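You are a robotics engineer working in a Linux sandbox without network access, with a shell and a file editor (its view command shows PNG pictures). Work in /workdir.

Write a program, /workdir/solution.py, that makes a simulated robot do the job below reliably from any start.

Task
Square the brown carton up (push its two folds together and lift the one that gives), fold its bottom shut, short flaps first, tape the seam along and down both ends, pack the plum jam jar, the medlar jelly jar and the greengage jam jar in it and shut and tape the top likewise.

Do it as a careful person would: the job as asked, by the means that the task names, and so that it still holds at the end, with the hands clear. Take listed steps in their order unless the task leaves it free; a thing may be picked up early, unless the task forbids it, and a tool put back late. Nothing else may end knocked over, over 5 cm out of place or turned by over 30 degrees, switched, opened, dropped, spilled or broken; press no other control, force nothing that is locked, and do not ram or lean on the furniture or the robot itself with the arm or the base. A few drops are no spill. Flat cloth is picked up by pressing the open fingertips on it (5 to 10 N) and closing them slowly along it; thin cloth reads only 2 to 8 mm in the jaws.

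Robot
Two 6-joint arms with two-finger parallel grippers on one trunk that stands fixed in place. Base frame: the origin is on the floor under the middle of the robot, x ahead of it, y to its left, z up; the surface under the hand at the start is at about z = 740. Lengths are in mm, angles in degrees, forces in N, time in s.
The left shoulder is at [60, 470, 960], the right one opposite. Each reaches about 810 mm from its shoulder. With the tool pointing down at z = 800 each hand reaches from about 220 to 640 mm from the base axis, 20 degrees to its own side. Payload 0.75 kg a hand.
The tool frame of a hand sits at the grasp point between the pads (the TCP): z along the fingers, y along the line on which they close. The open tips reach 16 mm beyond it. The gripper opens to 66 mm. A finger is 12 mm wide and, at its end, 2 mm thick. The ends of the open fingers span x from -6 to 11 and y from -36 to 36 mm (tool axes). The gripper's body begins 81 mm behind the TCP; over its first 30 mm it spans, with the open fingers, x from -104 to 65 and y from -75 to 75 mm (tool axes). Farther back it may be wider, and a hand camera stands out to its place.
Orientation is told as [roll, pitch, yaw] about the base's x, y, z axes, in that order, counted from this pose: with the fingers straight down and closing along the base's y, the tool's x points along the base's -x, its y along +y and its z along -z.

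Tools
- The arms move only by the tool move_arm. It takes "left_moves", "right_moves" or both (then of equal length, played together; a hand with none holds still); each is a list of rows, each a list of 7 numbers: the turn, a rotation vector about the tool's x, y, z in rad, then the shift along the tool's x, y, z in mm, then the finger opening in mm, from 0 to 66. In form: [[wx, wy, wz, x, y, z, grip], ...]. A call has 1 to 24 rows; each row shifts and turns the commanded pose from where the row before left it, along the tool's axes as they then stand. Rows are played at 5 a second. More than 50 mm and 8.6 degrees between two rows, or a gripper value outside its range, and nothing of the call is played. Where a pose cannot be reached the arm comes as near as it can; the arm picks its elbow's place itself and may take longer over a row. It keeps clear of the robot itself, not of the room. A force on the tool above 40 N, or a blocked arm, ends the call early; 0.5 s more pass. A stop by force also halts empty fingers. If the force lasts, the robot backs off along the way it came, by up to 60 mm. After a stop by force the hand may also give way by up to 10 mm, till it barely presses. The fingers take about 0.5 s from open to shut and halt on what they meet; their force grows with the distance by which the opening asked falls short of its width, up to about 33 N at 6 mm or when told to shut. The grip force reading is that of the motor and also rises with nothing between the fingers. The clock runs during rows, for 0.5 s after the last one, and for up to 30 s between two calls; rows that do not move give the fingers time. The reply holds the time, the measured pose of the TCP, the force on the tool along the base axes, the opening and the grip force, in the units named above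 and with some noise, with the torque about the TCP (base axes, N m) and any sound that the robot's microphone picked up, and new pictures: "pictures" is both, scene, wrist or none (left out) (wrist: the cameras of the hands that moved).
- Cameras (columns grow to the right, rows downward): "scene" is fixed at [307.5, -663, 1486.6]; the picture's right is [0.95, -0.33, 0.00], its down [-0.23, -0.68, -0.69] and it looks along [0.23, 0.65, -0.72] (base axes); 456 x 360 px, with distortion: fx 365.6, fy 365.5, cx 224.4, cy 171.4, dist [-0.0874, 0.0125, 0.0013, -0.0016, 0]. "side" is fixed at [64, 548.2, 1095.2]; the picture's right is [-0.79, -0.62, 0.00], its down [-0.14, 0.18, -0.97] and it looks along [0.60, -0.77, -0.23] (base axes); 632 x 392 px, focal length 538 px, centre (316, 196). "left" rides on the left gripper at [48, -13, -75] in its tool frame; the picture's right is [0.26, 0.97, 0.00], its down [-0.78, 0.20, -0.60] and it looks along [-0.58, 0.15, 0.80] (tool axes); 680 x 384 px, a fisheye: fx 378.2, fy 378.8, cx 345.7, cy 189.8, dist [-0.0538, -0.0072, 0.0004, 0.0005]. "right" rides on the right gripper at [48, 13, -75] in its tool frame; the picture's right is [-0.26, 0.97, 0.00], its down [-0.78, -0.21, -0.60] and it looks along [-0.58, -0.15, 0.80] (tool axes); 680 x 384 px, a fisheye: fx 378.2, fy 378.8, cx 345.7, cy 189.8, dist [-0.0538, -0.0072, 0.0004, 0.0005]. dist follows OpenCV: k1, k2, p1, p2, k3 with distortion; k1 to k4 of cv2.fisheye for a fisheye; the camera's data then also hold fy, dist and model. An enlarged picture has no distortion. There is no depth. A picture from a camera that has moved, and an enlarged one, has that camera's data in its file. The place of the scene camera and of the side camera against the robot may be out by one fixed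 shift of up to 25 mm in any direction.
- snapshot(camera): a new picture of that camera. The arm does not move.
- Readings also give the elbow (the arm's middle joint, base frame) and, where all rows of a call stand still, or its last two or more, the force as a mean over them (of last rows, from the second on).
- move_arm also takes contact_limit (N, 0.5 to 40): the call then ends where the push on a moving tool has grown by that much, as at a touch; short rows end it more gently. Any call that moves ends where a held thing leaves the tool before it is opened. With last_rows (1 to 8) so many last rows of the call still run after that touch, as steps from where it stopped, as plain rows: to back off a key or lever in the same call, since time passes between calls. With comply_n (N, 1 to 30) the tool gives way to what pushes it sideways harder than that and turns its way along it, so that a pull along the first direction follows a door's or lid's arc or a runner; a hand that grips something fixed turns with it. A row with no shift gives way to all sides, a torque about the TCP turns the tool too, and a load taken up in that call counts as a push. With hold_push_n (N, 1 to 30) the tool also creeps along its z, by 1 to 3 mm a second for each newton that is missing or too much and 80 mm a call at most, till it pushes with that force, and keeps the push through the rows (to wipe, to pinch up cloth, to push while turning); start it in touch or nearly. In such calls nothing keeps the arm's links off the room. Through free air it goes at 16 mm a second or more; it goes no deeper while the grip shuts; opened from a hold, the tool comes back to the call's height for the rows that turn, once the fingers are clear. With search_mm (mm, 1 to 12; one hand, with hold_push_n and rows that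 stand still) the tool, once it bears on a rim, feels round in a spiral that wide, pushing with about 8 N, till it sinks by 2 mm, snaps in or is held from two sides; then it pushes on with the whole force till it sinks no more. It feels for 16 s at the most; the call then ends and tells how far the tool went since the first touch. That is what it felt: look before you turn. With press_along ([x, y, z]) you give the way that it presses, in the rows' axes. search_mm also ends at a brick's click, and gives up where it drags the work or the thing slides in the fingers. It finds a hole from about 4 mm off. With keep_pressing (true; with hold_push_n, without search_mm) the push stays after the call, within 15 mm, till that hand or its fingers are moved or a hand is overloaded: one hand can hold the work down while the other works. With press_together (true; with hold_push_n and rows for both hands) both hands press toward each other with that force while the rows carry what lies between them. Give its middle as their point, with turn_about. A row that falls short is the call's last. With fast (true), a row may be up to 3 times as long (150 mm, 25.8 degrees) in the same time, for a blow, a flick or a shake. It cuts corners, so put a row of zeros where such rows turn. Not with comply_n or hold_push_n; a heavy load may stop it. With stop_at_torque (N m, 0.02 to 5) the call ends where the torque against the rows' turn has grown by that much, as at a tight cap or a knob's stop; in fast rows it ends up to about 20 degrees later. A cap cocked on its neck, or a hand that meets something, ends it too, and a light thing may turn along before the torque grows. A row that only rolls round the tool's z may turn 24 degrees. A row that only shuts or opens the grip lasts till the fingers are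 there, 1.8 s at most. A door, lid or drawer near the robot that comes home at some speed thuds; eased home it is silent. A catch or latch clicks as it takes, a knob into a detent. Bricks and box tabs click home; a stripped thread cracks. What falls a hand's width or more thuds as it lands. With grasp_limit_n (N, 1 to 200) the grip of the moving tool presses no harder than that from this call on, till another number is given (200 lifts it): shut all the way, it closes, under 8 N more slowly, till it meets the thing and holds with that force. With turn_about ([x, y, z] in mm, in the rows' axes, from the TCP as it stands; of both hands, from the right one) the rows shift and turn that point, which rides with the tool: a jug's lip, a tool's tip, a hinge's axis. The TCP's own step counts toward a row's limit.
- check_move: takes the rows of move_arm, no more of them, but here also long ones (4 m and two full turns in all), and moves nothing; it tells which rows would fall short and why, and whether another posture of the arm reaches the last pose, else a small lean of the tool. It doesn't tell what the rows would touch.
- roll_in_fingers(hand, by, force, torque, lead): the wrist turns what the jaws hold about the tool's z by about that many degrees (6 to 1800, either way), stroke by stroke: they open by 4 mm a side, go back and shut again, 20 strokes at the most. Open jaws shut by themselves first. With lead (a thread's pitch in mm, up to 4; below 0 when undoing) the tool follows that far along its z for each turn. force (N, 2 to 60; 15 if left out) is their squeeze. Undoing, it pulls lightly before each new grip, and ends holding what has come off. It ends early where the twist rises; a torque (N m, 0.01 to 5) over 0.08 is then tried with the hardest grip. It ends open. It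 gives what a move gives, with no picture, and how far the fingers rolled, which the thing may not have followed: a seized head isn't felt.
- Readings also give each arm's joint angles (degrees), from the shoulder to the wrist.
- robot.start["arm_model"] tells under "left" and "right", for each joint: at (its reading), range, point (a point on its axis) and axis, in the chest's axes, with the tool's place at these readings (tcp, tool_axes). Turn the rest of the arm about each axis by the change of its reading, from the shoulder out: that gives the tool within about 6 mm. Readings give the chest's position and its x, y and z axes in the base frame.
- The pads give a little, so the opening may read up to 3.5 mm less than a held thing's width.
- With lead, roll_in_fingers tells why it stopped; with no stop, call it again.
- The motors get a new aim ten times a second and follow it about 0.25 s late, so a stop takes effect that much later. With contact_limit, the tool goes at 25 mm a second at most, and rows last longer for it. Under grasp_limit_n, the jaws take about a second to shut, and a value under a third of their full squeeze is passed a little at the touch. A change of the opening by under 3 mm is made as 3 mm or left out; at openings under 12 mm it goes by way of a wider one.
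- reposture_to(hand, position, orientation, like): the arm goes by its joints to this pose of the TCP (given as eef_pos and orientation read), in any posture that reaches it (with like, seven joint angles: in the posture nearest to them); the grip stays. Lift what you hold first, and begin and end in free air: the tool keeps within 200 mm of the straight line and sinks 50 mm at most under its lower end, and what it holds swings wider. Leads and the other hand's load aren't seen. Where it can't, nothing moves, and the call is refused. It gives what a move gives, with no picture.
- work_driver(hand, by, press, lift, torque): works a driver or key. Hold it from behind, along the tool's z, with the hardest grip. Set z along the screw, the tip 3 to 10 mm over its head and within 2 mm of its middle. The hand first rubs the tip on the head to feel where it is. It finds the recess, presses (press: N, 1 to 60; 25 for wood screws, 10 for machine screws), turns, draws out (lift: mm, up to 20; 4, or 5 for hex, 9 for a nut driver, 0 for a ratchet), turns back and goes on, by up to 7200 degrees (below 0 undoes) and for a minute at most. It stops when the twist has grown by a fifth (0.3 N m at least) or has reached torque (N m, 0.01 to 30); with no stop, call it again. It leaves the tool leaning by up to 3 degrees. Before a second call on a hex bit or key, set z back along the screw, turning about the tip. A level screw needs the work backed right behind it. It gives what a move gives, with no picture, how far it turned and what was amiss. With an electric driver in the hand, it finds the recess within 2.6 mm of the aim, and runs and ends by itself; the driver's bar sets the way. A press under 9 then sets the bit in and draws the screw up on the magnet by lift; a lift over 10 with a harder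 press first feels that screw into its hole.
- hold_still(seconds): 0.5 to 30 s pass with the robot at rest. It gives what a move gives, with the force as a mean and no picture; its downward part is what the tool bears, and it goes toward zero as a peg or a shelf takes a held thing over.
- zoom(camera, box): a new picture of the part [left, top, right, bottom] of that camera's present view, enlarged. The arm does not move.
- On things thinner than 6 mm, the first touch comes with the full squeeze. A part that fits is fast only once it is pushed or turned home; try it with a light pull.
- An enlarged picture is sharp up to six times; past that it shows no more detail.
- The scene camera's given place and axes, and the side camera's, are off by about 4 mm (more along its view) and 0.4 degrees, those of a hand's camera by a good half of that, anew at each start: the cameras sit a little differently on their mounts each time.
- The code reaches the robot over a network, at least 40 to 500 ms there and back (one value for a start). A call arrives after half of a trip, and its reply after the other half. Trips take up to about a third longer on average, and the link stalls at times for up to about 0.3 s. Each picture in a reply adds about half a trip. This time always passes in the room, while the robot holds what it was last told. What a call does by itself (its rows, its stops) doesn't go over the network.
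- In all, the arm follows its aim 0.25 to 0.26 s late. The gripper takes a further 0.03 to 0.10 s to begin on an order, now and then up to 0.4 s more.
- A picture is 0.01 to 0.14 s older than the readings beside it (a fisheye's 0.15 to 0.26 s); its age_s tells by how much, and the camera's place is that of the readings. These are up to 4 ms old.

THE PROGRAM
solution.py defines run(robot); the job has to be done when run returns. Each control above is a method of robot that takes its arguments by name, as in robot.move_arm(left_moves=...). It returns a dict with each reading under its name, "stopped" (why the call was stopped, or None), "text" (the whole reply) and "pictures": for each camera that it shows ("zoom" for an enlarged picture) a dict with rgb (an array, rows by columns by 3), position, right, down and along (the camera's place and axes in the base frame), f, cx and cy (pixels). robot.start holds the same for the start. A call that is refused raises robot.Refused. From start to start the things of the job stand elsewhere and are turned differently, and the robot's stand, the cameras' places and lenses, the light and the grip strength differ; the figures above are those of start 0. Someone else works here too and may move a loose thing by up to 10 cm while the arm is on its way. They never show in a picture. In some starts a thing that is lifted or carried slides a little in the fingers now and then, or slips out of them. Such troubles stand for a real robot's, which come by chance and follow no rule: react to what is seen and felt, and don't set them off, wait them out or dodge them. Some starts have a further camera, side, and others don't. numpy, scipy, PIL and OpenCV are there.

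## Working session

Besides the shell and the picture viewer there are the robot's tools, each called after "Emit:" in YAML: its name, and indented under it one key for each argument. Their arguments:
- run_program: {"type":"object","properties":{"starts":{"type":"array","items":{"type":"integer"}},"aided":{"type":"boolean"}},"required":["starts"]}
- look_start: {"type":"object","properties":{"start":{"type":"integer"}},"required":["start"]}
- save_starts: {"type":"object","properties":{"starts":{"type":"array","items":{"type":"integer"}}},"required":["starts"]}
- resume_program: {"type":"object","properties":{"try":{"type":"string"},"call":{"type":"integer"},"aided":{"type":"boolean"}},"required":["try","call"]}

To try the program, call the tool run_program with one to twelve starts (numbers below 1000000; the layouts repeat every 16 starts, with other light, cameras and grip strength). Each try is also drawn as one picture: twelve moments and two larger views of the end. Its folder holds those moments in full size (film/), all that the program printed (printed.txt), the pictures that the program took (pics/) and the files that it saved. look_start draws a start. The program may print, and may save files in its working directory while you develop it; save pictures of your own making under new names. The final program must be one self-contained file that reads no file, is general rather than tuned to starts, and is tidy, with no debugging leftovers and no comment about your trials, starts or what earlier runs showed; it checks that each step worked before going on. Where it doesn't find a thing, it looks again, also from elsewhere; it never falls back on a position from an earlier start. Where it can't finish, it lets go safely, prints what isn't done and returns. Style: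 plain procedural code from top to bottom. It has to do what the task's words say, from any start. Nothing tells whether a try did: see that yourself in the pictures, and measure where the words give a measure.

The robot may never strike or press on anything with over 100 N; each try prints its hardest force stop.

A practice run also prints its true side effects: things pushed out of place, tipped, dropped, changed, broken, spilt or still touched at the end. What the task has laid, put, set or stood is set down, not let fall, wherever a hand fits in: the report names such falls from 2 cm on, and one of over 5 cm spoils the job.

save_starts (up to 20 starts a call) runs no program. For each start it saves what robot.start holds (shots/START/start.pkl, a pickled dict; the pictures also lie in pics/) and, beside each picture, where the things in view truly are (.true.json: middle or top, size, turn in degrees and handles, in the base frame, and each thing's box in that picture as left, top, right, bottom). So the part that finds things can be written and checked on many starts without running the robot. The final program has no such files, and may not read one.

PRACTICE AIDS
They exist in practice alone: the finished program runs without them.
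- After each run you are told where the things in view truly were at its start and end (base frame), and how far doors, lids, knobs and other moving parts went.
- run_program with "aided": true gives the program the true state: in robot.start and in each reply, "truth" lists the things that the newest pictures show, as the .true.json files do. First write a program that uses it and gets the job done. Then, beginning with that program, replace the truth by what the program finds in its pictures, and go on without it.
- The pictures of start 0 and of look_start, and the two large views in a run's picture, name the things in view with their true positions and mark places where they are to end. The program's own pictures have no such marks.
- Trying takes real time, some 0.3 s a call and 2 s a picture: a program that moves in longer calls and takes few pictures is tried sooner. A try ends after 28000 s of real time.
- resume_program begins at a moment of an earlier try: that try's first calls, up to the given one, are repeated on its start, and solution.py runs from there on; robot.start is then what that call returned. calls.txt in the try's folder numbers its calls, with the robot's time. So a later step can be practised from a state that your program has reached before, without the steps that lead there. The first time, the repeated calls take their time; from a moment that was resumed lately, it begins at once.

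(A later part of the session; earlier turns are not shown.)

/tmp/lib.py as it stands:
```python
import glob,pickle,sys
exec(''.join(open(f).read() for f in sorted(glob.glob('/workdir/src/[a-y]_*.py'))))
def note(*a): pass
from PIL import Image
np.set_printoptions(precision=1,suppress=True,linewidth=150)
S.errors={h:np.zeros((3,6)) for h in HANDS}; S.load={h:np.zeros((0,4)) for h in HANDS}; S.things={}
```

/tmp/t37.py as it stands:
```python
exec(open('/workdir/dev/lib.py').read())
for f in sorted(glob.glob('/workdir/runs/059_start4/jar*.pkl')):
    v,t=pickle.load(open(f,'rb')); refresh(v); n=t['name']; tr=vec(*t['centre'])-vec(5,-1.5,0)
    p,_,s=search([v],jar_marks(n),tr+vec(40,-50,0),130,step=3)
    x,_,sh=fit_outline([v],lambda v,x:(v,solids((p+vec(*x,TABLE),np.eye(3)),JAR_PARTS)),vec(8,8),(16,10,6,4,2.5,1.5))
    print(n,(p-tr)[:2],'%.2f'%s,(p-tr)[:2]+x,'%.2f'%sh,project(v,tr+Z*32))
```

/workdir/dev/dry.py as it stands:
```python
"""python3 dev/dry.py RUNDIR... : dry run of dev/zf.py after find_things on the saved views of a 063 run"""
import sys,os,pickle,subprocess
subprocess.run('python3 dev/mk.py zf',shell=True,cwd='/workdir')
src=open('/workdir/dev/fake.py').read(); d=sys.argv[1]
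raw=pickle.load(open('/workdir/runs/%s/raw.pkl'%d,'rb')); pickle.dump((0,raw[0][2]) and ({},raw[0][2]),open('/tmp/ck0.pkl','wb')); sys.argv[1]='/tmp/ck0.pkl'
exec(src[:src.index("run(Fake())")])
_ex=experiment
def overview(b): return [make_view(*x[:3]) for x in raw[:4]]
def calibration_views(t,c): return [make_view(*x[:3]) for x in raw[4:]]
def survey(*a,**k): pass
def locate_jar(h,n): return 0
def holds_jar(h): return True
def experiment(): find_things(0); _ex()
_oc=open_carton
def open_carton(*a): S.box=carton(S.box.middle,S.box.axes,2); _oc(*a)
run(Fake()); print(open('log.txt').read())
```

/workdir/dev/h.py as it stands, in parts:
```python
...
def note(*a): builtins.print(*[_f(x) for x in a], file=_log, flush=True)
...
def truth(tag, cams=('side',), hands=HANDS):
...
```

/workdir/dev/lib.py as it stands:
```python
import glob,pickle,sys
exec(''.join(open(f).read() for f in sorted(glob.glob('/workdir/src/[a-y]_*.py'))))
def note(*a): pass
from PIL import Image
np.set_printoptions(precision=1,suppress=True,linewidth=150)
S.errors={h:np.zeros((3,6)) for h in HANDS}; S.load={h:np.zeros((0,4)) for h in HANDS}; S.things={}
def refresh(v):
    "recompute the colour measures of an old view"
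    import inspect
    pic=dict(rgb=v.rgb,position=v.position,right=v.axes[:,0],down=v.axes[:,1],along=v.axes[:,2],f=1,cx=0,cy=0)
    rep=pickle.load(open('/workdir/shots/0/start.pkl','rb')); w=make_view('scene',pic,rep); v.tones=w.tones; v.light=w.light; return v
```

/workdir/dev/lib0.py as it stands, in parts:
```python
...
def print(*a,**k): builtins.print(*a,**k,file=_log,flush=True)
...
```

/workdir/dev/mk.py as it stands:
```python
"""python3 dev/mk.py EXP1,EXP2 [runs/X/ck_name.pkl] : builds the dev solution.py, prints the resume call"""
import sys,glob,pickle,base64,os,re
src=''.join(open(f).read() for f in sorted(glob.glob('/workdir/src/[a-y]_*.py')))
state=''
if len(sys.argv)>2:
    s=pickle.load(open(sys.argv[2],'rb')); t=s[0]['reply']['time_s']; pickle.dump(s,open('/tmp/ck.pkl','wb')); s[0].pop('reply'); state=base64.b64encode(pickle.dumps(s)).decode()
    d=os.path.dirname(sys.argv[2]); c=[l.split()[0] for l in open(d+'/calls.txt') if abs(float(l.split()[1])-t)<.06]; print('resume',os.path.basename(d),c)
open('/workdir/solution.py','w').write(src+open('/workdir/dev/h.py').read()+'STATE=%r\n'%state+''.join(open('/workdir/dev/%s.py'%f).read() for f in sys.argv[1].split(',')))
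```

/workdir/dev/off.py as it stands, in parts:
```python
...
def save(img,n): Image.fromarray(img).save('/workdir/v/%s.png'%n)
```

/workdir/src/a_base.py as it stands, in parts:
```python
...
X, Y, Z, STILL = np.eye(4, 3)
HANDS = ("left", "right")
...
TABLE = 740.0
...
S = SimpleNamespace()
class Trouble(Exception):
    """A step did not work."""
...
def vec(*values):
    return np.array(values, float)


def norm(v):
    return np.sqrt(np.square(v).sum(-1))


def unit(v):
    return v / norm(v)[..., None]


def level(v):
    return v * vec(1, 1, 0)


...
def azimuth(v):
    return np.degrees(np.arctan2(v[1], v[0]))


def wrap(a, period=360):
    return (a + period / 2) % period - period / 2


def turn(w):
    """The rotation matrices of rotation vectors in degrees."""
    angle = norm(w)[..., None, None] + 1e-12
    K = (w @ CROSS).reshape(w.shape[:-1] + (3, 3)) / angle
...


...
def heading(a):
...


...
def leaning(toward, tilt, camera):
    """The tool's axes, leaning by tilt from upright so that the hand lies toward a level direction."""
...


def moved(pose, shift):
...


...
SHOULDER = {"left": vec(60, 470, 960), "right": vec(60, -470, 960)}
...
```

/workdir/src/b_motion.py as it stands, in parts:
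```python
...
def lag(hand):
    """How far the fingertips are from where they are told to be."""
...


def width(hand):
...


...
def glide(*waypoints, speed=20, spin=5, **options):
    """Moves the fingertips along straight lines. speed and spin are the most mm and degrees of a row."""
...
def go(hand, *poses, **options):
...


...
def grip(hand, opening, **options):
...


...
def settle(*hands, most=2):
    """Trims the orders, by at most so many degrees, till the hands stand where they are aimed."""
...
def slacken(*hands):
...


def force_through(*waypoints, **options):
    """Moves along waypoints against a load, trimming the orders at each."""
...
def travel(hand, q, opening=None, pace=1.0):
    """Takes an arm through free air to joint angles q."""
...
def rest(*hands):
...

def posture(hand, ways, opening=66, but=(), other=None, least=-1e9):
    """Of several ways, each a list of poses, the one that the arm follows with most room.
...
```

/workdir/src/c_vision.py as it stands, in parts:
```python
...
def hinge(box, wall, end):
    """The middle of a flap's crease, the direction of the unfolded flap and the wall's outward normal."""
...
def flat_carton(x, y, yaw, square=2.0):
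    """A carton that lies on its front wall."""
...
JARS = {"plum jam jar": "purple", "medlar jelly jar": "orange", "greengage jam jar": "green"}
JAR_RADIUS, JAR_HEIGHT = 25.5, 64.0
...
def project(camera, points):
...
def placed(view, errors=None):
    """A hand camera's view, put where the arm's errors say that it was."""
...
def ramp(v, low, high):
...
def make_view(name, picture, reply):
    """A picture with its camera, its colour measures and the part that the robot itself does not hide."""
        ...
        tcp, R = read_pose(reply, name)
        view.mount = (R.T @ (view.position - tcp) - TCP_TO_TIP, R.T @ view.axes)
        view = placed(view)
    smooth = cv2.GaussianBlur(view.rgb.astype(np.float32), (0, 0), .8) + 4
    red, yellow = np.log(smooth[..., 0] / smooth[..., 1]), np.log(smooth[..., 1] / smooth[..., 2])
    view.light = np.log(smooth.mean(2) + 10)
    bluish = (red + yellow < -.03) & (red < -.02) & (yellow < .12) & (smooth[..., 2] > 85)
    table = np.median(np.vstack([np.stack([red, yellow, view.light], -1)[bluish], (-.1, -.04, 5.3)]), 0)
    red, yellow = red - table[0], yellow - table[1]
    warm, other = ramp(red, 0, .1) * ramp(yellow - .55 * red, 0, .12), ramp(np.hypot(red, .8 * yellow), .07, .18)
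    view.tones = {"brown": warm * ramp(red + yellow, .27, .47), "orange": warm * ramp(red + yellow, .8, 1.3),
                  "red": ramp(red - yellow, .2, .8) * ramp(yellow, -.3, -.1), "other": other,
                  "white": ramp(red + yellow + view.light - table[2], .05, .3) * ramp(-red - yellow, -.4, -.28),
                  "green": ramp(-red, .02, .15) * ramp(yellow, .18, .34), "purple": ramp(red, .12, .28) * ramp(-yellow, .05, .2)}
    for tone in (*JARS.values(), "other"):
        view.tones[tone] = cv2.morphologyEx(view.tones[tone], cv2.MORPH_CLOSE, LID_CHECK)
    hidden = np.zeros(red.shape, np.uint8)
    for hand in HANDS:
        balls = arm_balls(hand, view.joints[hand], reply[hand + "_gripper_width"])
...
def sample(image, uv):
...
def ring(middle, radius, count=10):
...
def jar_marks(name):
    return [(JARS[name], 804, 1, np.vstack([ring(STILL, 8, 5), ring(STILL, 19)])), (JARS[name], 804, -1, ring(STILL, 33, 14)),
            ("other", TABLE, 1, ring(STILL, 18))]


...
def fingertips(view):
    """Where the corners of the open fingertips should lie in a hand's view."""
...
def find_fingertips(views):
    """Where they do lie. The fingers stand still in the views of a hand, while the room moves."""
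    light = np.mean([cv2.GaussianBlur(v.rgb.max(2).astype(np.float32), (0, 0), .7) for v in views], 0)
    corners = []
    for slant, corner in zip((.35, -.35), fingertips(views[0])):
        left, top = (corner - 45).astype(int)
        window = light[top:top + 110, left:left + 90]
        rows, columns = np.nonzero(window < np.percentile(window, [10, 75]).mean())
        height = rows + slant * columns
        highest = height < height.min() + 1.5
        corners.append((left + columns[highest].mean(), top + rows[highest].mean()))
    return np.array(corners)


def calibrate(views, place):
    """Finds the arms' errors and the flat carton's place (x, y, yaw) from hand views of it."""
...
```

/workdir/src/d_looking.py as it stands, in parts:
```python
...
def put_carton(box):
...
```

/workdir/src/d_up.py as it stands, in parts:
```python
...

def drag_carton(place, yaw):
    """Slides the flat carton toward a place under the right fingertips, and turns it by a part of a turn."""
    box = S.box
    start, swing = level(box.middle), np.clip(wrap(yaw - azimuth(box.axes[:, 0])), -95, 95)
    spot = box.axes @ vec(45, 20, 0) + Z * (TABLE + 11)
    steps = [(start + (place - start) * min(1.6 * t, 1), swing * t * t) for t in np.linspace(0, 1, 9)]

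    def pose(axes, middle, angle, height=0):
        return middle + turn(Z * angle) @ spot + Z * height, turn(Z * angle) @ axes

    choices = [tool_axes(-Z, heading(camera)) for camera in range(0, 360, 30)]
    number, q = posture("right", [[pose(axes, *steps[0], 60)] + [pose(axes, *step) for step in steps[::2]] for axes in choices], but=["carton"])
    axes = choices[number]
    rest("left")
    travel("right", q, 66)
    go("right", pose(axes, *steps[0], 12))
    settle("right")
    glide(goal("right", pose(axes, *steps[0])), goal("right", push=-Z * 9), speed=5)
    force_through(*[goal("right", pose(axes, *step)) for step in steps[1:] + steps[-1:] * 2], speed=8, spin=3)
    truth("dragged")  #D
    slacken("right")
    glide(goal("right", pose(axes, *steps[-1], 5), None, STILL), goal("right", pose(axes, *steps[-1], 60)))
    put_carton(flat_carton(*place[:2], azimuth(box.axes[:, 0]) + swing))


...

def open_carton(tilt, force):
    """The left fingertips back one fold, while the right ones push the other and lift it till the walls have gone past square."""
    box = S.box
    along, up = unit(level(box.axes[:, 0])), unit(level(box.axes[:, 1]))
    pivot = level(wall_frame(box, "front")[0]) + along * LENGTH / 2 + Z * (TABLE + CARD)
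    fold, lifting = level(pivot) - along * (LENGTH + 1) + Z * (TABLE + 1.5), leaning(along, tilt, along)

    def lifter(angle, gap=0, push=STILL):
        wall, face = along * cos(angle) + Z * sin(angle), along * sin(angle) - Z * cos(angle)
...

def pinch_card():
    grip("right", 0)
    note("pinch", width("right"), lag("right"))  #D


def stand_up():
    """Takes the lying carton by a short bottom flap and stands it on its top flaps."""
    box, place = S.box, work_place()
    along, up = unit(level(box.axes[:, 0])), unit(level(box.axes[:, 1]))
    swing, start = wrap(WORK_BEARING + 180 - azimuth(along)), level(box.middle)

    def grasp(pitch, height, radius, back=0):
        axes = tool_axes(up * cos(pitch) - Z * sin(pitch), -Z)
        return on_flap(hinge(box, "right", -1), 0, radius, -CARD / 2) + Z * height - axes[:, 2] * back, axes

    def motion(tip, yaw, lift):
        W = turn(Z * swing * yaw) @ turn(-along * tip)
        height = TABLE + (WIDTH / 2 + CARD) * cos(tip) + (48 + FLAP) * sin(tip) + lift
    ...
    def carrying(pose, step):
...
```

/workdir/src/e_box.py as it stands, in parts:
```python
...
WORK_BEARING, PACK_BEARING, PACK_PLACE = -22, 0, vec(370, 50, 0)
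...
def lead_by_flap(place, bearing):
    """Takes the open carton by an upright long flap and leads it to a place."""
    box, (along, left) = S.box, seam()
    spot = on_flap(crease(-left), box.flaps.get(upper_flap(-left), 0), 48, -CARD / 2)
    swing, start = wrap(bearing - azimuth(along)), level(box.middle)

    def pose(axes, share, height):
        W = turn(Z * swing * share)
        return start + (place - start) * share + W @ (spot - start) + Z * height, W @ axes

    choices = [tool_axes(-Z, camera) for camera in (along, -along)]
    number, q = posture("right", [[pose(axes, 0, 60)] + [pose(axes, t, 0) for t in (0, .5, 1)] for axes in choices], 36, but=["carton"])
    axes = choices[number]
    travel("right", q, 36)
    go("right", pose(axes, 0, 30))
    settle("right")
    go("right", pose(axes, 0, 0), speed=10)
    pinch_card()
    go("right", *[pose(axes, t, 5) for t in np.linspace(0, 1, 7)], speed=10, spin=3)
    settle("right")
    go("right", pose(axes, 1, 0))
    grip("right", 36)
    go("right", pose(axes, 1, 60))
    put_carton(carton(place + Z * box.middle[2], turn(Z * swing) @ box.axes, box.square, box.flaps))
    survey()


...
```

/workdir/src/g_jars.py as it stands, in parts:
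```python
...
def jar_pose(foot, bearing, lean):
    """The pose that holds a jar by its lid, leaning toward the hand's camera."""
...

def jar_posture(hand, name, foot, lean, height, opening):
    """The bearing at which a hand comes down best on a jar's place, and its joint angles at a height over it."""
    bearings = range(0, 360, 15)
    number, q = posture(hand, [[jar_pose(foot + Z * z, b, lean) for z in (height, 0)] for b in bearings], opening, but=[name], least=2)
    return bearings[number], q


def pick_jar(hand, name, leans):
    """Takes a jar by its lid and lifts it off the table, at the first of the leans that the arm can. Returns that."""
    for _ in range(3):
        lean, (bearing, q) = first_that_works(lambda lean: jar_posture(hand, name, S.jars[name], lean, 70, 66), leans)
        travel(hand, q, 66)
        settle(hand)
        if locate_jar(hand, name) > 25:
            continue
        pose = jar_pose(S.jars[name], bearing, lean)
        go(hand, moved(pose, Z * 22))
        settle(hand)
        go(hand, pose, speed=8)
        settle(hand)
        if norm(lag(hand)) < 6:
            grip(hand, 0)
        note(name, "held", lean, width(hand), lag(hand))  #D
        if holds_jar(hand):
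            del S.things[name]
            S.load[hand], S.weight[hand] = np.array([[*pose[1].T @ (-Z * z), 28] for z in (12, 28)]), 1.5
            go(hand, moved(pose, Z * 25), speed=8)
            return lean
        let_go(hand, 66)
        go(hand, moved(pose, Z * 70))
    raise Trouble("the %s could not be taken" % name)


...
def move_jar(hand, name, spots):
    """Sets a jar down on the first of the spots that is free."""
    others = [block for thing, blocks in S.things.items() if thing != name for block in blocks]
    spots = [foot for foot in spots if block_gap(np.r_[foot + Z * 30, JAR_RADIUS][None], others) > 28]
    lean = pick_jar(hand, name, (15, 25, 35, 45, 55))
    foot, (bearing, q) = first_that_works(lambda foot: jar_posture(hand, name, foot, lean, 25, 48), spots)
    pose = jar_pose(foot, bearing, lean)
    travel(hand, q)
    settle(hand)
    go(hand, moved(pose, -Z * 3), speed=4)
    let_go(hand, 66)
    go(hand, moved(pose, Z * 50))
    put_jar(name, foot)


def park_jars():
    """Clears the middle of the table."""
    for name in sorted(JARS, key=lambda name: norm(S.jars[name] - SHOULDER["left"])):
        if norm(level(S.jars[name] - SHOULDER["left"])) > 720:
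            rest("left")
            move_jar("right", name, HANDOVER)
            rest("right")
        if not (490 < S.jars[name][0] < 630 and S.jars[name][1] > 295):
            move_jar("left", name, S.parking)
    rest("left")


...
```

Emit:
run_program:
  starts: [4,6]
  aided: true

```text
start 4: the program ran to its end; ended at 379 s after 243 calls; force stops 0; side effects: none; picture: runs/064_start4/film.png
truly, at the start (base frame, mm): brown carton middle [395.0, 4.0, 742.0], turned -79.0 degrees; plum jam jar middle [576.0, 185.0, 772.0], turned -12.0 degrees; brown carton inside top [353.0, -4.0, 813.0], turned -79.0 degrees; medlar jelly jar middle [343.0, 278.0, 772.0], turned -140.0 degrees; greengage jam jar middle [433.0, 246.0, 772.0], turned 154.0 degrees; brown carton left bottom flap middle [310.0, 18.0, 748.0], turned to 0.0 degrees (shut 90.0, open 0.0); brown carton front bottom flap middle [312.0, -12.0, 742.0], turned to 0.0 degrees (shut 90.0, open 0.0); brown carton left wall middle [389.0, 33.0, 748.0], turned to 2.0 degrees (shut 90.0, open 0.0); brown carton back bottom flap middle [339.0, -149.0, 751.0], turned to 0.0 degrees (shut 90.0, open 0.0); brown carton back wall middle [421.0, -134.0, 751.0], turned to 178.0 degrees (shut 90.0, open 0.0); brown carton left top flap middle [467.0, 49.0, 748.0], turned to 0.0 degrees (shut 90.0, open 0.0); brown carton front top flap middle [477.0, 20.0, 742.0], turned to 0.0 degrees (shut 90.0, open 0.0); brown carton right bottom flap middle [348.0, -178.0, 744.0], turned to -0.0 degrees (shut 90.0, open 0.0); brown carton right wall middle [427.0, -163.0, 744.0], turned to 2.0 degrees (shut 90.0, open 0.0); brown carton back top flap middle [503.0, -118.0, 751.0], turned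 to 0.0 degrees (shut 90.0, open 0.0); brown carton right top flap middle [505.0, -148.0, 744.0], turned to -0.0 degrees (shut 90.0, open 0.0)
truly, at the end (base frame, mm): plum jam jar middle [562.0, 314.0, 772.0], turned 2.0 degrees; brown carton inside top [365.0, 10.0, 813.0], turned -87.0 degrees; medlar jelly jar middle [599.0, 400.0, 772.0], turned -110.0 degrees; greengage jam jar middle [514.0, 400.0, 772.0], turned -176.0 degrees; brown carton back wall middle [414.0, -128.0, 751.0], turned to 178.0 degrees (shut 90.0, open 0.0); brown carton right wall middle [416.0, -158.0, 744.0], turned to 2.0 degrees (shut 90.0, open 0.0); brown carton back top flap middle [498.0, -123.0, 751.0], turned to 0.0 degrees (shut 90.0, open 0.0); brown carton right top flap middle [496.0, -154.0, 744.0], turned to -0.0 degrees (shut 90.0, open 0.0); brown carton back bottom flap middle [331.0, -132.0, 751.0], turned to 0.0 degrees (shut 90.0, open 0.0); brown carton right bottom flap middle [336.0, -162.0, 744.0], turned to -0.0 degrees (shut 90.0, open 0.0); brown carton front top flap middle [491.0, 16.0, 742.0], turned to 0.0 degrees (shut 90.0, open 0.0); brown carton left wall middle [406.0, 42.0, 748.0], turned to 2.0 degrees (shut 90.0, open 0.0); brown carton left top flap middle [486.0, 46.0, 748.0], turned to 0.0 degrees (shut 90.0, open 0.0); brown carton front bottom flap middle [324.0, 8.0, 742.0], turned to 0.0 degrees (shut 90.0, open 0.0); brown carton left bottom flap middle [326.0, 38.0, 748.0], turned to 0.0 degrees (shut 90.0, open 0.0); leaflet middle [754.0, -100.0, 873.0], turned -90.0 degrees
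truly, parts that move: brown carton left bottom flap turns from 90 (shut) to 0 (open) degrees: 0 at the start, 0 to 0 on the way, 0 at the end; brown carton front bottom flap turns from 90 (shut) to 0 (open) degrees: 0 at the start, 0 to 0 on the way, 0 at the end; brown carton left wall turns from 90 (shut) to 0 (open) degrees: 2 at the start, 2 to 2 on the way, 2 at the end; brown carton back bottom flap turns from 90 (shut) to 0 (open) degrees: 0 at the start, 0 to 0 on the way, 0 at the end; brown carton back wall turns from 90 (shut) to 0 (open) degrees: 178 at the start, 178 to 178 on the way, 178 at the end; brown carton left top flap turns from 90 (shut) to 0 (open) degrees: 0 at the start, 0 to 0 on the way, 0 at the end; brown carton front top flap turns from 90 (shut) to 0 (open) degrees: 0 at the start, 0 to 0 on the way, 0 at the end; brown carton right bottom flap turns from 90 (shut) to 0 (open) degrees: -0 at the start, -0 to -0 on the way, -0 at the end

start 6: the program ran to its end; ended at 480 s after 294 calls; force stops 0; side effects: none; picture: runs/064_start6/film.png
truly, at the start (base frame, mm): brown carton middle [268.0, -156.0, 742.0], turned -92.0 degrees; plum jam jar middle [379.0, 238.0, 772.0], turned -120.0 degrees; brown carton inside top [226.0, -154.0, 813.0], turned -92.0 degrees; medlar jelly jar middle [323.0, 158.0, 772.0], turned -87.0 degrees; greengage jam jar middle [417.0, 37.0, 772.0], turned 110.0 degrees; brown carton left top flap middle [349.0, -129.0, 748.0], turned to 0.0 degrees (shut 90.0, open 0.0); brown carton left wall middle [270.0, -126.0, 748.0], turned to 2.0 degrees (shut 90.0, open 0.0); brown carton front top flap middle [352.0, -159.0, 742.0], turned to 0.0 degrees (shut 90.0, open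 0.0); brown carton left bottom flap middle [190.0, -122.0, 748.0], turned to 0.0 degrees (shut 90.0, open 0.0); brown carton back top flap middle [347.0, -299.0, 751.0], turned to 0.0 degrees (shut 90.0, open 0.0); brown carton back wall middle [263.0, -295.0, 751.0], turned to 178.0 degrees (shut 90.0, open 0.0); brown carton front bottom flap middle [185.0, -152.0, 742.0], turned to 0.0 degrees (shut 90.0, open 0.0); brown carton right top flap middle [342.0, -329.0, 744.0], turned to -0.0 degrees (shut 90.0, open 0.0); brown carton right wall middle [262.0, -326.0, 744.0], turned to 2.0 degrees (shut 90.0, open 0.0); leaflet middle [610.0, -202.0, 873.0], turned -86.0 degrees; brown carton back bottom flap middle [179.0, -292.0, 751.0], turned to 0.0 degrees (shut 90.0, open 0.0)
truly, at the end (base frame, mm): brown carton middle [395.0, -19.0, 859.0], turned 158.0 degrees; plum jam jar middle [591.0, 409.0, 772.0], turned -90.0 degrees; brown carton inside top [368.0, -86.0, 901.0], turned 158.0 degrees; medlar jelly jar middle [501.0, 407.0, 772.0], turned -43.0 degrees; greengage jam jar middle [551.0, 322.0, 772.0], turned 140.0 degrees; brown carton back bottom flap middle [319.0, -141.0, 943.0], turned to -0.2 degrees (shut 90.0, open 0.0); brown carton right bottom flap middle [262.0, -41.0, 939.0], turned to -0.9 degrees (shut 90.0, open 0.0); brown carton front bottom flap middle [395.0, -19.0, 943.0], turned to 0.1 degrees (shut 90.0, open 0.0); brown carton left bottom flap middle [451.0, -119.0, 939.0], turned to -0.0 degrees (shut 90.0, open 0.0); brown carton right wall middle [262.0, -42.0, 859.0], turned to 79.7 degrees (shut 90.0, open 0.0); brown carton back wall middle [319.0, -141.0, 859.0], turned to 100.3 degrees (shut 90.0, open 0.0); brown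 carton left wall middle [451.0, -119.0, 859.0], turned to 79.7 degrees (shut 90.0, open 0.0)
truly, parts that move: brown carton left top flap turns from 90 (shut) to 0 (open) degrees: 0 at the start, 0 to 0 on the way, -0 at the end; brown carton left wall turns from 90 (shut) to 0 (open) degrees: 2 at the start, 2 to 135 on the way, 79.7 at the end; brown carton front top flap turns from 90 (shut) to 0 (open) degrees: 0 at the start, 0 to 1.9 on the way, 1 at the end; brown carton left bottom flap turns from 90 (shut) to 0 (open) degrees: 0 at the start, 0 to 0 on the way, -0 at the end; brown carton back top flap turns from 90 (shut) to 0 (open) degrees: 0 at the start, -1 to 0.1 on the way, 0.1 at the end; brown carton back wall turns from 90 (shut) to 0 (open) degrees: 178 at the start, 45 to 178 on the way, 100.3 at the end; brown carton front bottom flap turns from 90 (shut) to 0 (open) degrees: 0 at the start, 0 to 0.2 on the way, 0.1 at the end; brown carton right top flap turns from 90 (shut) to 0 (open) degrees: -0 at the start, -0 to -0 on the way, 0 at the end
```

```bash
cd /workdir; for s in 4 6; do echo "## $s"; cut -c1-190 runs/064_start$s/log.txt | grep -v -E "^parking|^slots"; done
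```

```text
## 4
calibrated (399 -64 -79) 6 left:((0.49 -0.24 -0.04 -1.8 2.7 2.9) (0.18 -0.51 -0.78 -0.09 0.41 -0.04) (-0.98 3.9 1.3 -0.14 -0.23 -0.15)) right:((1.1 0.06 -0.27 -2.8 2.2 -2.2) (-0.18 0.51 -0.6
plum jam jar:((570 186 0) 0 0.53) medlar jelly jar:((334 274 0) 0 0.57) greengage jam jar:((422 246 0) 0 0.69) ((436 -436 0) 12 0.49) ((650 -95 0) -2 0.96)
CK found t 125.6
medlar jelly jar (425 247 0) 0.29 0.95
medlar jelly jar (334 279 0) 0.51 0.98
medlar jelly jar (333 280 0) 0.4 1
medlar jelly jar held 15 47 (0.42 -0.53 0.39)
greengage jam jar (423 247 0) 0.53 1
greengage jam jar held 15 47 (-1.4 -0.29 -0.79)
plum jam jar (564 186 0) 0.4 1
plum jam jar held 15 47 (-2.1 1.6 -3.8)
survey 0.99 C (400 -65 745) yaw -79 up (56 11 -0) sq 1.7 
  is C (408 -65 746) yaw -79 up (56 11 0) sq 2 
dragged C (410 -56 746) yaw -81 up (57 9 0) sq 2  L (-0 3 -4) (1 -1 1) 66 R (2 -1 0) (6 2 6) 65
survey 0.99 C (401 -55 745) yaw -81 up (57 9 -0) sq 1.8 
  is C (409 -56 746) yaw -81 up (57 9 -0) sq 2 
dragged C (408 -59 746) yaw -82 up (57 8 -0) sq 2  L (0 2 -4) (2 0 2) 66 R (-0 -1 1) (4 3 9) 66
survey 0.98 C (399 -59 745) yaw -82 up (57 8 -0) sq 1.7 
  is C (408 -59 746) yaw -82 up (57 8 0) sq 2 
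dragged C (413 -54 746) yaw -85 up (57 5 0) sq 2  L (-3 1 -1) (2 -0 1) 66 R (0 1 1) (3 3 8) 66
survey 0.98 C (402 -56 745) yaw -84 up (57 6 -0) sq 1.6 
  is C (411 -57 746) yaw -85 up (57 5 -0) sq 2 
dragged C (411 -59 746) yaw -86 up (57 4 0) sq 2  L (0 3 -2) (2 -0 2) 66 R (0 -0 0) (0 2 6) 66
survey 0.98 C (403 -59 745) yaw -86 up (57 4 -0) sq 1.6 
  is C (411 -59 746) yaw -86 up (57 4 -0) sq 2 
dragged C (411 -58 746) yaw -87 up (57 3 0) sq 2  L (-2 1 -1) (2 -1 1) 66 R (1 -1 1) (-4 -8 12) 66
Traceback (most recent call last): File "solution.py", line 1808, in run try: experiment() File "solution.py", line 1813, in experiment find_things(0); checkpoint('found'); park_jars(); cent
## 6
calibrated (259 -229 -93) 6 left:((0.51 0.25 -0.38 0.58 -0.14 -2.8) (-0.17 -2.1 0.1 -0.07 0.06 -0.04) (0.93 1.1 0.26 0.04 -0.5 -0.05)) right:((0.04 -0.6 0.72 -2.3 2.1 2.3) (0.17 2.1 -2.4 0.0
plum jam jar:((374 230 0) 0 0.71) medlar jelly jar:((318 150 0) 0 0.54) greengage jam jar:((410 30 0) 0 0.74) ((472 -504 0) 0 0.52) ((505 -220 0) 4 0.97)
CK found t 114.8
plum jam jar (375 232 0) 0.55 1
plum jam jar held 15 47 (-0.1 0.67 -0.59)
medlar jelly jar (320 154 0) 0.43 1
medlar jelly jar held 15 46 (1 -0.19 0.55)
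greengage jam jar (410 32 0) 0.56 1
greengage jam jar held 15 46 (0.46 0.33 -0.81)
survey 0.98 C (260 -230 745) yaw -93 up (57 -3 -0) sq 1.5 
  is C (266 -226 746) yaw -92 up (57 -2 -0) sq 2 
dragged C (365 -47 746) yaw -91 up (57 -1 0) sq 2  L (-2 1 0) (1 -0 -0) 66 R (0 0 2) (-3 -7 12) 66
survey 0.99 C (358 -52 747) yaw -92 up (57 -2 1) sq 2.7 
  is C (365 -47 746) yaw -91 up (57 -1 0) sq 2 
calibrated (361 -57 -92) 8 left:((0.58 -0.47 -0.32 0.49 -0.36 -0.64) (-0.34 -0.01 -0.92 -0.08 0.36 -0.05) (-5.9 -0.78 7.4 -0.37 -0.01 1.9)) right:((-0.35 0.03 0.39 -2.5 2.2 2) (0.34 0.01 -2 
flat L (-4 -0 5) (0 -0 -0) 66 R (-2 0 -1) (1 1 -3) 66
CK flat t 333.4
squeezed C (365 -50 748) yaw -92 up (57 -2 -0) sq 3.5  L (4 2 1) (-3 23 6) 0 R (0 3 1) (-1 -21 3) 50
6 span 0.27
10 span 1.2
15 span 3.3
opening C (365 -48 764) yaw -92 up (57 -2 -0) sq 16.7  L (4 1 1) (-1 19 3) 0 R (-0 2 1) (1 -16 -0) 50
22 span 6.7
30 span 13.5
40 span 20
opening C (365 -35 789) yaw -92 up (57 -2 -0) sq 41  L (4 -0 1) (-0 13 5) 0 R (3 -1 0) (-1 -14 6) 50
52 span 35
65 span 52
80 span 77
opening C (368 6 814) yaw -93 up (57 -3 0) sq 81  L (6 -0 1) (2 5 5) 0 R (4 -0 9) (0 -7 16) 50
92 span 98
102 span 113
110 span 136
opening C (359 16 812) yaw -99 up (57 -9 0) sq 135  L (9 5 1) (-2 12 10) 0 R (-12 -7 -13) (0 -5 4) 50
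left out C (364 42 797) yaw -91 up (57 -1 -0) sq 130  L (-1 -0 2) (1 0 -4) 0 R (-2 -1 -6) (-2 -3 2) 50
overbent C (371 73 793) yaw -92 up (57 -2 -0) sq 135  L (-0 0 3) (1 0 -3) 0 R (3 3 9) (-3 -4 9) 50
survey 0.95 C (369 17 813) yaw -93 up (57 -3 -0) sq 91 
  is C (369 27 814) yaw -92 up (57 -2 -0) sq 91 
CK square t 397.1
posture right 23 1 (86 19.1 106 -46 62 112)
pinch 2.2 (-0.28 0.13 -1.2)
upended C (350 -54 864) yaw 170 up (-2 2 -57) sq 80  L (-3 -0 4) (2 0 0) 66 R (-1 1 0) (1 4 -2) 2
survey 0.8 C (345 -67 857) yaw 172 up (-0 0 -57) sq 81 
  is C (350 -55 859) yaw 173 up (0 -0 -57) sq 80 
pinch 2.5 (-1.3 0.14 2.4)
survey 0.79 C (353 -91 858) yaw 156 up (-0 1 -57) sq 80 
survey 0.77 C (353 -91 857) yaw 156 up (-0 0 -57) sq 79 
survey 0.77 C (353 -91 857) yaw 157 up (-0 0 -57) sq 79 
File "solution.py", line 1808, in run try: experiment() File "solution.py", line 1815, in experiment if out_of_place(work_place(),WORK_BEARING): lead_by_flap(work_place(),WORK_BEARING) File 
```

```bash
cd /workdir; cat > /tmp/t38.py <<'E'
exec(open('/workdir/dev/lib.py').read())
def load(d,who):
    V=[]
    for f in sorted(glob.glob('/workdir/runs/%s/v*.pkl'%d)):
        n,p,r,t,e,b,w=pickle.load(open(f,'rb'))
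        if w==who: V.append(make_view(n,p,r))
    return V
V=load('064_start6','calibration_views'); ims=[]
for W in (V[:6],V[12:20],V[6:12],V[20:]):
    c=find_fingertips(W); print(c.ravel(),fingertips(W[0]).ravel())
    im=np.mean([v.rgb for v in W],0).astype(np.uint8).copy()
    for p in c: cv2.circle(im,tuple(int(x) for x in p),2,(255,0,0),-1)
    ims.append(im[20:200,130:560])
Image.fromarray(np.vstack([np.hstack(ims[:2]),np.hstack(ims[2:])])).save('/workdir/v/a.png')
E
python3 /tmp/t38.py
```

```text
[464.1 137.7 230.4  80.6] [468.4 137.6 234.1  81.1]
[502.2 113.3 231.8  80.4] [467.4 138.7 233.   82.3]
[468.2  84.4 218.1 145.4] [461.4  85.1 225.5 141.8]
[469.6  83.8 218.8 144.4] [461.6  87.5 227.3 143.5]
```

View /workdir/v/a.png

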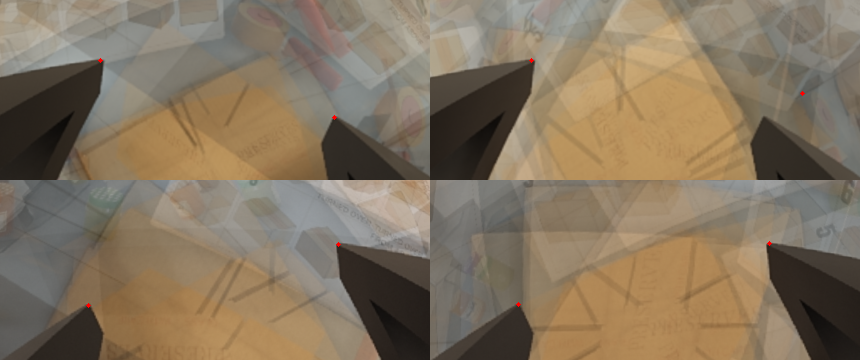

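```bash
cd /workdir; python3 - <<'E'
s=open('src/c_vision.py').read()
s=s.replace('''    light = np.mean([cv2.GaussianBlur(v.rgb.max(2).astype(np.float32), (0, 0), .7) for v in views], 0)''',
'''    light = np.sort([cv2.GaussianBlur(v.rgb.max(2).astype(np.float32), (0, 0), .7) for v in views], 0)[2:].mean(0)''')
s=s.replace('''        rows, columns = np.nonzero(window < np.percentile(window, [10, 75]).mean())
''','''        labels = cv2.connectedComponents((window < np.percentile(window, [10, 75]).mean()).astype(np.uint8))[1]
        rows, columns = np.nonzero(labels == np.bincount(labels[labels > 0]).argmax())
''')
s=s.replace('''    return [(JARS[name], 804, 1, np.vstack([ring(STILL, 8, 5), ring(STILL, 19)])), (JARS[name], 804, -1, ring(STILL, 33, 14)),
            ("other", TABLE, 1, ring(STILL, 18))]''','''    lid = TABLE + JAR_HEIGHT
    return [(JARS[name], lid, sign, ring(STILL, radius, 14)) for sign, radius in ((1, 9), (1, 19), (-1, 33))] + [
        ("other", TABLE, 1, ring(STILL, 18))]''')
open('src/c_vision.py','w').write(s)

s=open('src/g_jars.py').read()
s=s.replace('''def jar_posture(hand, name, foot, lean, height, opening):
    """The bearing at which a hand comes down best on a jar's place, and its joint angles at a height over it."""
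    bearings = range(0, 360, 15)
    number, q = posture(hand, [[jar_pose(foot + Z * z, b, lean) for z in (height, 0)] for b in bearings], opening, but=[name], least=2)
''','''def jar_posture(hand, name, foot, lean, height, aside, opening):
    """The bearing at which a hand comes down best on a jar's place, and its joint angles at a height over it and aside."""
    bearings = range(0, 360, 15)
    ways = [[jar_pose(foot + Z * height + heading(b) * aside, b, lean), jar_pose(foot, b, lean)] for b in bearings]
    number, q = posture(hand, ways, opening, but=[name], least=2)
''')
s=s.replace("S.jars[name], lean, 70, 66)","S.jars[name], lean, 70, 30 + lean, 66)").replace("foot, lean, 25, 48)","foot, lean, 25, 0, 48)")
s=s.replace('''        go(hand, moved(pose, Z * 22))
        settle(hand)
        go(hand, pose, speed=8)''','''        go(hand, moved(pose, Z * 45), moved(pose, Z * 22))
        settle(hand)
        go(hand, pose, speed=8)''')
open('src/g_jars.py','w').write(s)

s=open('src/d_up.py').read()
a=s.index('def drag_carton'); b=s.index('def open_carton')
s=s[:a]+'''def drag_carton(spots, place, swing):
    """Slides the flat carton to a place and turns it, under the fingertips of the hands that press on its spots."""
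    box = S.box
    steps = [(level(box.middle) + (place - level(box.middle)) * t, swing * t) for t in np.linspace(0, 1, 7)]
    axes = {}

    def pose(hand, tool, middle, angle, height=0):
        return middle + turn(Z * angle) @ spots[hand] + Z * (TABLE + 10 + height), tool

    def all_at(step, height=0, force=0):
        return {hand: (pose(hand, axes[hand], *step, height), 30, -Z * force) for hand in spots}

    for hand in HANDS:
        if hand not in spots:
            rest(hand)
            continue
        outward = unit(level(SHOULDER[hand] - box.middle))
        choices = [leaning(outward, 9, heading(camera)) for camera in range(0, 360, 30)]
        number, q = posture(hand, [[pose(hand, tool, *steps[0], 60)] + [pose(hand, tool, *step) for step in steps[::2]] for tool in choices],
                            30, but=["carton"])
        axes[hand] = choices[number]
        travel(hand, q, 30)
    glide(all_at(steps[0], 14))
    settle(*spots)
    glide(all_at(steps[0]), all_at(steps[0], 0, 8), speed=5)
    force_through(*[all_at(step, 0, 8) for step in steps[1:] + steps[-1:] * 2], speed=8)
    truth("dragged")  #D
    slacken(*spots)
    glide(all_at(steps[-1], 5), all_at(steps[-1], 60))
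    put_carton(flat_carton(*place[:2], azimuth(box.axes[:, 0]) + swing))


def centre_carton():
    """Brings the flat carton to lie between the arms, with the fold that gives on the right."""
    place = vec(np.clip(S.back - 132, 350, 405), -55, 0)
    for _ in range(9):
        survey()
        box, swing = S.box, wrap(-90 - azimuth(S.box.axes[:, 0]))
        off = norm((box.middle - place) * vec(1, .5, 0))
        if box.square > 15 or off < 10 and abs(swing) < 4:
            return
        if off > 40 or abs(swing) < 4:
            drag_carton({"right": box.axes @ vec(45, 20, 0)}, place, 0)
        else:
            swing = np.clip(swing, -45, 45)
            spot = heading(90 - swing / 2)
            spot = spot * min(125, 1 / np.abs(spot @ box.axes / vec(150, 98, 1)).max())
            drag_carton({"left": spot, "right": -spot}, place, swing)
    raise Trouble("the flat carton does not slide")


'''+s[b:]
a=s.index('def pinch_card'); b=s.index('def stand_up')
s=s[:a]+'''def pinch_card(hand):
    grip(hand, 0)
    note("pinch", width(hand), lag(hand))  #D


'''+s[b:]
a=s.index('def stand_up'); t=s[a:]
t=t.replace('hinge(box, "right", -1)','hinge(box, "left", -1)').replace('rest("left")','rest("RIGHT")').replace('"right"','"left"').replace('"RIGHT"','"right"').replace('pinch_card()','pinch_card("left")').replace('wrap(WORK_BEARING + 180 - azimuth(along))','wrap(WORK_BEARING - azimuth(along))')
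t=t.replace('''    go("left", *[carrying(grasp(*hold), step) for step in steps], speed=12, spin=4)
''','''    truth("pinched")  #D
    for k in (0, 1):  #D
        go("left", *[carrying(grasp(*hold), step) for step in steps[4 * k:4 * k + 4]], speed=12, spin=4); truth("up")  #D
    steps = steps[8:]  #D
    go("left", *[carrying(grasp(*hold), step) for step in steps], speed=12, spin=4)
''')
s=s[:a]+t
open('src/d_up.py','w').write(s)
s=open('src/e_box.py').read(); s=s.replace('pinch_card()','pinch_card("right")'); open('src/e_box.py','w').write(s)
E
python3 /tmp/t38.py; for s in 0 6 13 14; do python3 dev/dry.py 063_start$s 2>&1 | cut -c1-200 | grep -v -E "span|calibrated|pinch|parking|slots|held 15|^$"; done
```

```text
[464.6 137.3 230.8  80.4] [468.4 137.6 234.1  81.1]
[463.5 136.5 231.8  80.4] [467.4 138.7 233.   82.3]
[468.7  84.1 218.4 145. ] [461.4  85.1 225.5 141.8]
[470.   83.8 218.4 144.3] [461.6  87.5 227.3 143.5]
plum jam jar:((430 90 0) 0 0.84) medlar jelly jar:((522 62 0) 0 0.69) greengage jam jar:((630 90 0) 0 0.88) ((536 -480 0) 8 0.68) ((750 -155 0) 2 0.96)
greengage jam jar held 25 0 (-0 0 0)
plum jam jar:((374 230 0) 0 0.78) medlar jelly jar:((318 150 0) 0 0.45) greengage jam jar:((410 30 0) 0 0.77) ((472 -500 0) 0 0.54) ((505 -215 0) 4 0.97)
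Traceback (most recent call last):
  File "solution.py", line 1830, in run
  File "/workdir/dev/dry.py", line 13, in experiment
    def experiment(): find_things(0); _ex()
                                      ~~~^^
  File "solution.py", line 1835, in experiment
  File "solution.py", line 1549, in park_jars
  File "solution.py", line 1530, in move_jar
  File "solution.py", line 1500, in pick_jar
  File "solution.py", line 330, in go
  File "solution.py", line 323, in glide
Trouble: a move is out of the arm's reach
plum jam jar:((398 -18 0) 0 0.86) medlar jelly jar:((430 78 0) 0 0.76) greengage jam jar:((546 30 0) 0 0.73) ((396 -496 0) 348 0.74) ((645 -290 0) 10 0.91)
posture left 24 9 (40 46 53 2.9 66 -5.9)
REACH left:((41 67 18.3 2.8 80 -5.3) -4.4)
Traceback (most recent call last):
  File "solution.py", line 1830, in run
  File "/workdir/dev/dry.py", line 13, in experiment
    def experiment(): find_things(0); _ex()
                                      ~~~^^
  File "solution.py", line 1835, in experiment
  File "solution.py", line 1549, in park_jars
  File "solution.py", line 1530, in move_jar
  File "solution.py", line 1494, in pick_jar
  File "solution.py", line 490, in first_that_works
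Trouble: the arm has no room or reach for a step
plum jam jar:((506 78 0) 0 0.68) medlar jelly jar:((210 -178 0) 0 0.31) greengage jam jar:((346 22 0) 0 0.83) ((448 -608 0) 8 0.45) ((595 -130 0) 0 0.94)
```

```bash
cd /workdir; cat > /tmp/t39.py <<'E'
exec(open('/workdir/dev/lib.py').read())
for d in ('063_start0','063_start6','063_start13','063_start14'):
    raw=pickle.load(open('/workdir/runs/%s/raw.pkl'%d,'rb')); T={}
    for x in raw: T.update({t['name']:t for t in x[3] or []})
    S.errors={h:np.zeros((3,6)) for h in HANDS}; V=[make_view(*x[:3]) for x in raw]; t=T['brown carton']; c=vec(*t['centre'])+70*heading(t['yaw'])
    pl,n=calibrate(V[4:],vec(*c[:2],t['yaw'])); V=[placed(v) for v in V]; off=vec(*(pl[:2]-c[:2]),0)
    p=vec(*T['medlar jelly jar']['centre'])+off+Z*32; o=[]
    for v in V:
        uv=project(v,ring(p,14,40))
        if sample(v.clear,uv).min()>.9:
            sm=cv2.GaussianBlur(v.rgb.astype(np.float32),(0,0),.8)+4; o.append('%.2f/%.2f'%(np.percentile(sample(np.log(sm[...,0]/sm[...,2]),uv),85),sample(v.tones['orange'],uv).mean()))
    print(d,*o)
E
python3 /tmp/t39.py
```

```text
063_start0 1.46/1.00 1.66/1.00 0.91/0.69 0.69/0.21 1.84/1.00
063_start6 1.27/0.97 0.72/0.06 1.05/0.69 0.74/0.16
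063_start13 1.12/0.95 1.68/1.00 1.26/0.99 0.68/0.10 1.05/0.94 1.17/0.99
063_start14 0.90/0.41 0.82/0.10
```

```bash
cd /workdir; python3 - <<'E'
s=open('src/c_vision.py').read()
s=s.replace('''    red, yellow = red - table[0], yellow - table[1]
''','''    glow = red + yellow - (255 - smooth[..., 0]) * .003  # The cameras wash bright colours out.
    red, yellow = red - table[0], yellow - table[1]
''').replace('"orange": warm * ramp(red + yellow, .8, 1.3)','"orange": warm * ramp(glow, .5, .72)')
s=s.replace('''        ("other", TABLE, 1, ring(STILL, 18))]''','''        ("other", TABLE, 1, ring(STILL, 18)), ("brown", TABLE, -1, ring(STILL, 50))]''')
open('src/c_vision.py','w').write(s)
s=open('src/g_jars.py').read()
s=s.replace("ways = [[jar_pose(foot + Z * height + heading(b) * aside, b, lean), jar_pose(foot, b, lean)] for b in bearings]","ways = [[jar_pose(foot + off, b, lean) for off in (Z * height + heading(b) * aside, Z * height, -Z * 5)] for b in bearings]")
open('src/g_jars.py','w').write(s)
E
python3 /tmp/t39.py; python3 /tmp/t37.py; for s in 0 6 13 14; do python3 dev/dry.py 063_start$s 2>&1 | cut -c1-200 | grep -v -E "span|calibrated|pinch|parking|slots|held 15|^$"; done
```

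```text
063_start0 1.46/1.00 1.66/1.00 0.91/0.97 0.69/0.51 1.84/1.00
063_start6 1.27/1.00 0.72/0.25 1.05/0.87 0.74/0.34
063_start13 1.12/1.00 1.68/1.00 1.26/1.00 0.68/0.19 1.05/0.97 1.17/1.00
063_start14 0.90/0.94 0.82/0.51
medlar jelly jar [ 1. -5.] 0.43 [ 0.7 -1.5] 1.00 [351.3  32.3]
plum jam jar [1. 1.] 0.46 [-1.5  0.4] 1.00 [353.6  16. ]
greengage jam jar [ 4. -5.] 0.57 [ 1.2 -1. ] 1.00 [345.7  23.9]
medlar jelly jar [ 1. -5.] 0.42 [ 1.1 -1.7] 1.00 [339.7  26.8]
greengage jam jar [-2. -2.] 0.59 [-1.8 -2.2] 1.00 [337.5  35.6]
plum jam jar:((430 90 0) 0 0.86) medlar jelly jar:((522 62 0) 0 0.77) greengage jam jar:((630 90 0) 0 0.8) ((536 -480 0) 8 0.74) ((750 -155 0) 2 0.96)
greengage jam jar held 35 0 (-0 0 0)
plum jam jar:((374 230 0) 0 0.72) medlar jelly jar:((318 146 0) 0 0.61) greengage jam jar:((410 30 0) 0 0.8) ((472 -500 0) 0 0.64) ((505 -215 0) 4 0.97)
plum jam jar:((398 -18 0) 0 0.89) medlar jelly jar:((430 78 0) 0 0.77) greengage jam jar:((546 30 0) 0 0.78) ((396 -496 0) 348 0.77) ((645 -290 0) 10 0.91)
greengage jam jar held 25 0 (-0 0 0)
posture left 2.2 9 (53 34 85 2.5 52 141)
plum jam jar:((506 78 0) 0 0.72) medlar jelly jar:((394 202 0) 0 0.68) greengage jam jar:((346 22 0) 0 0.84) ((448 -608 0) 8 0.59) ((595 -130 0) 0 0.94)
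```

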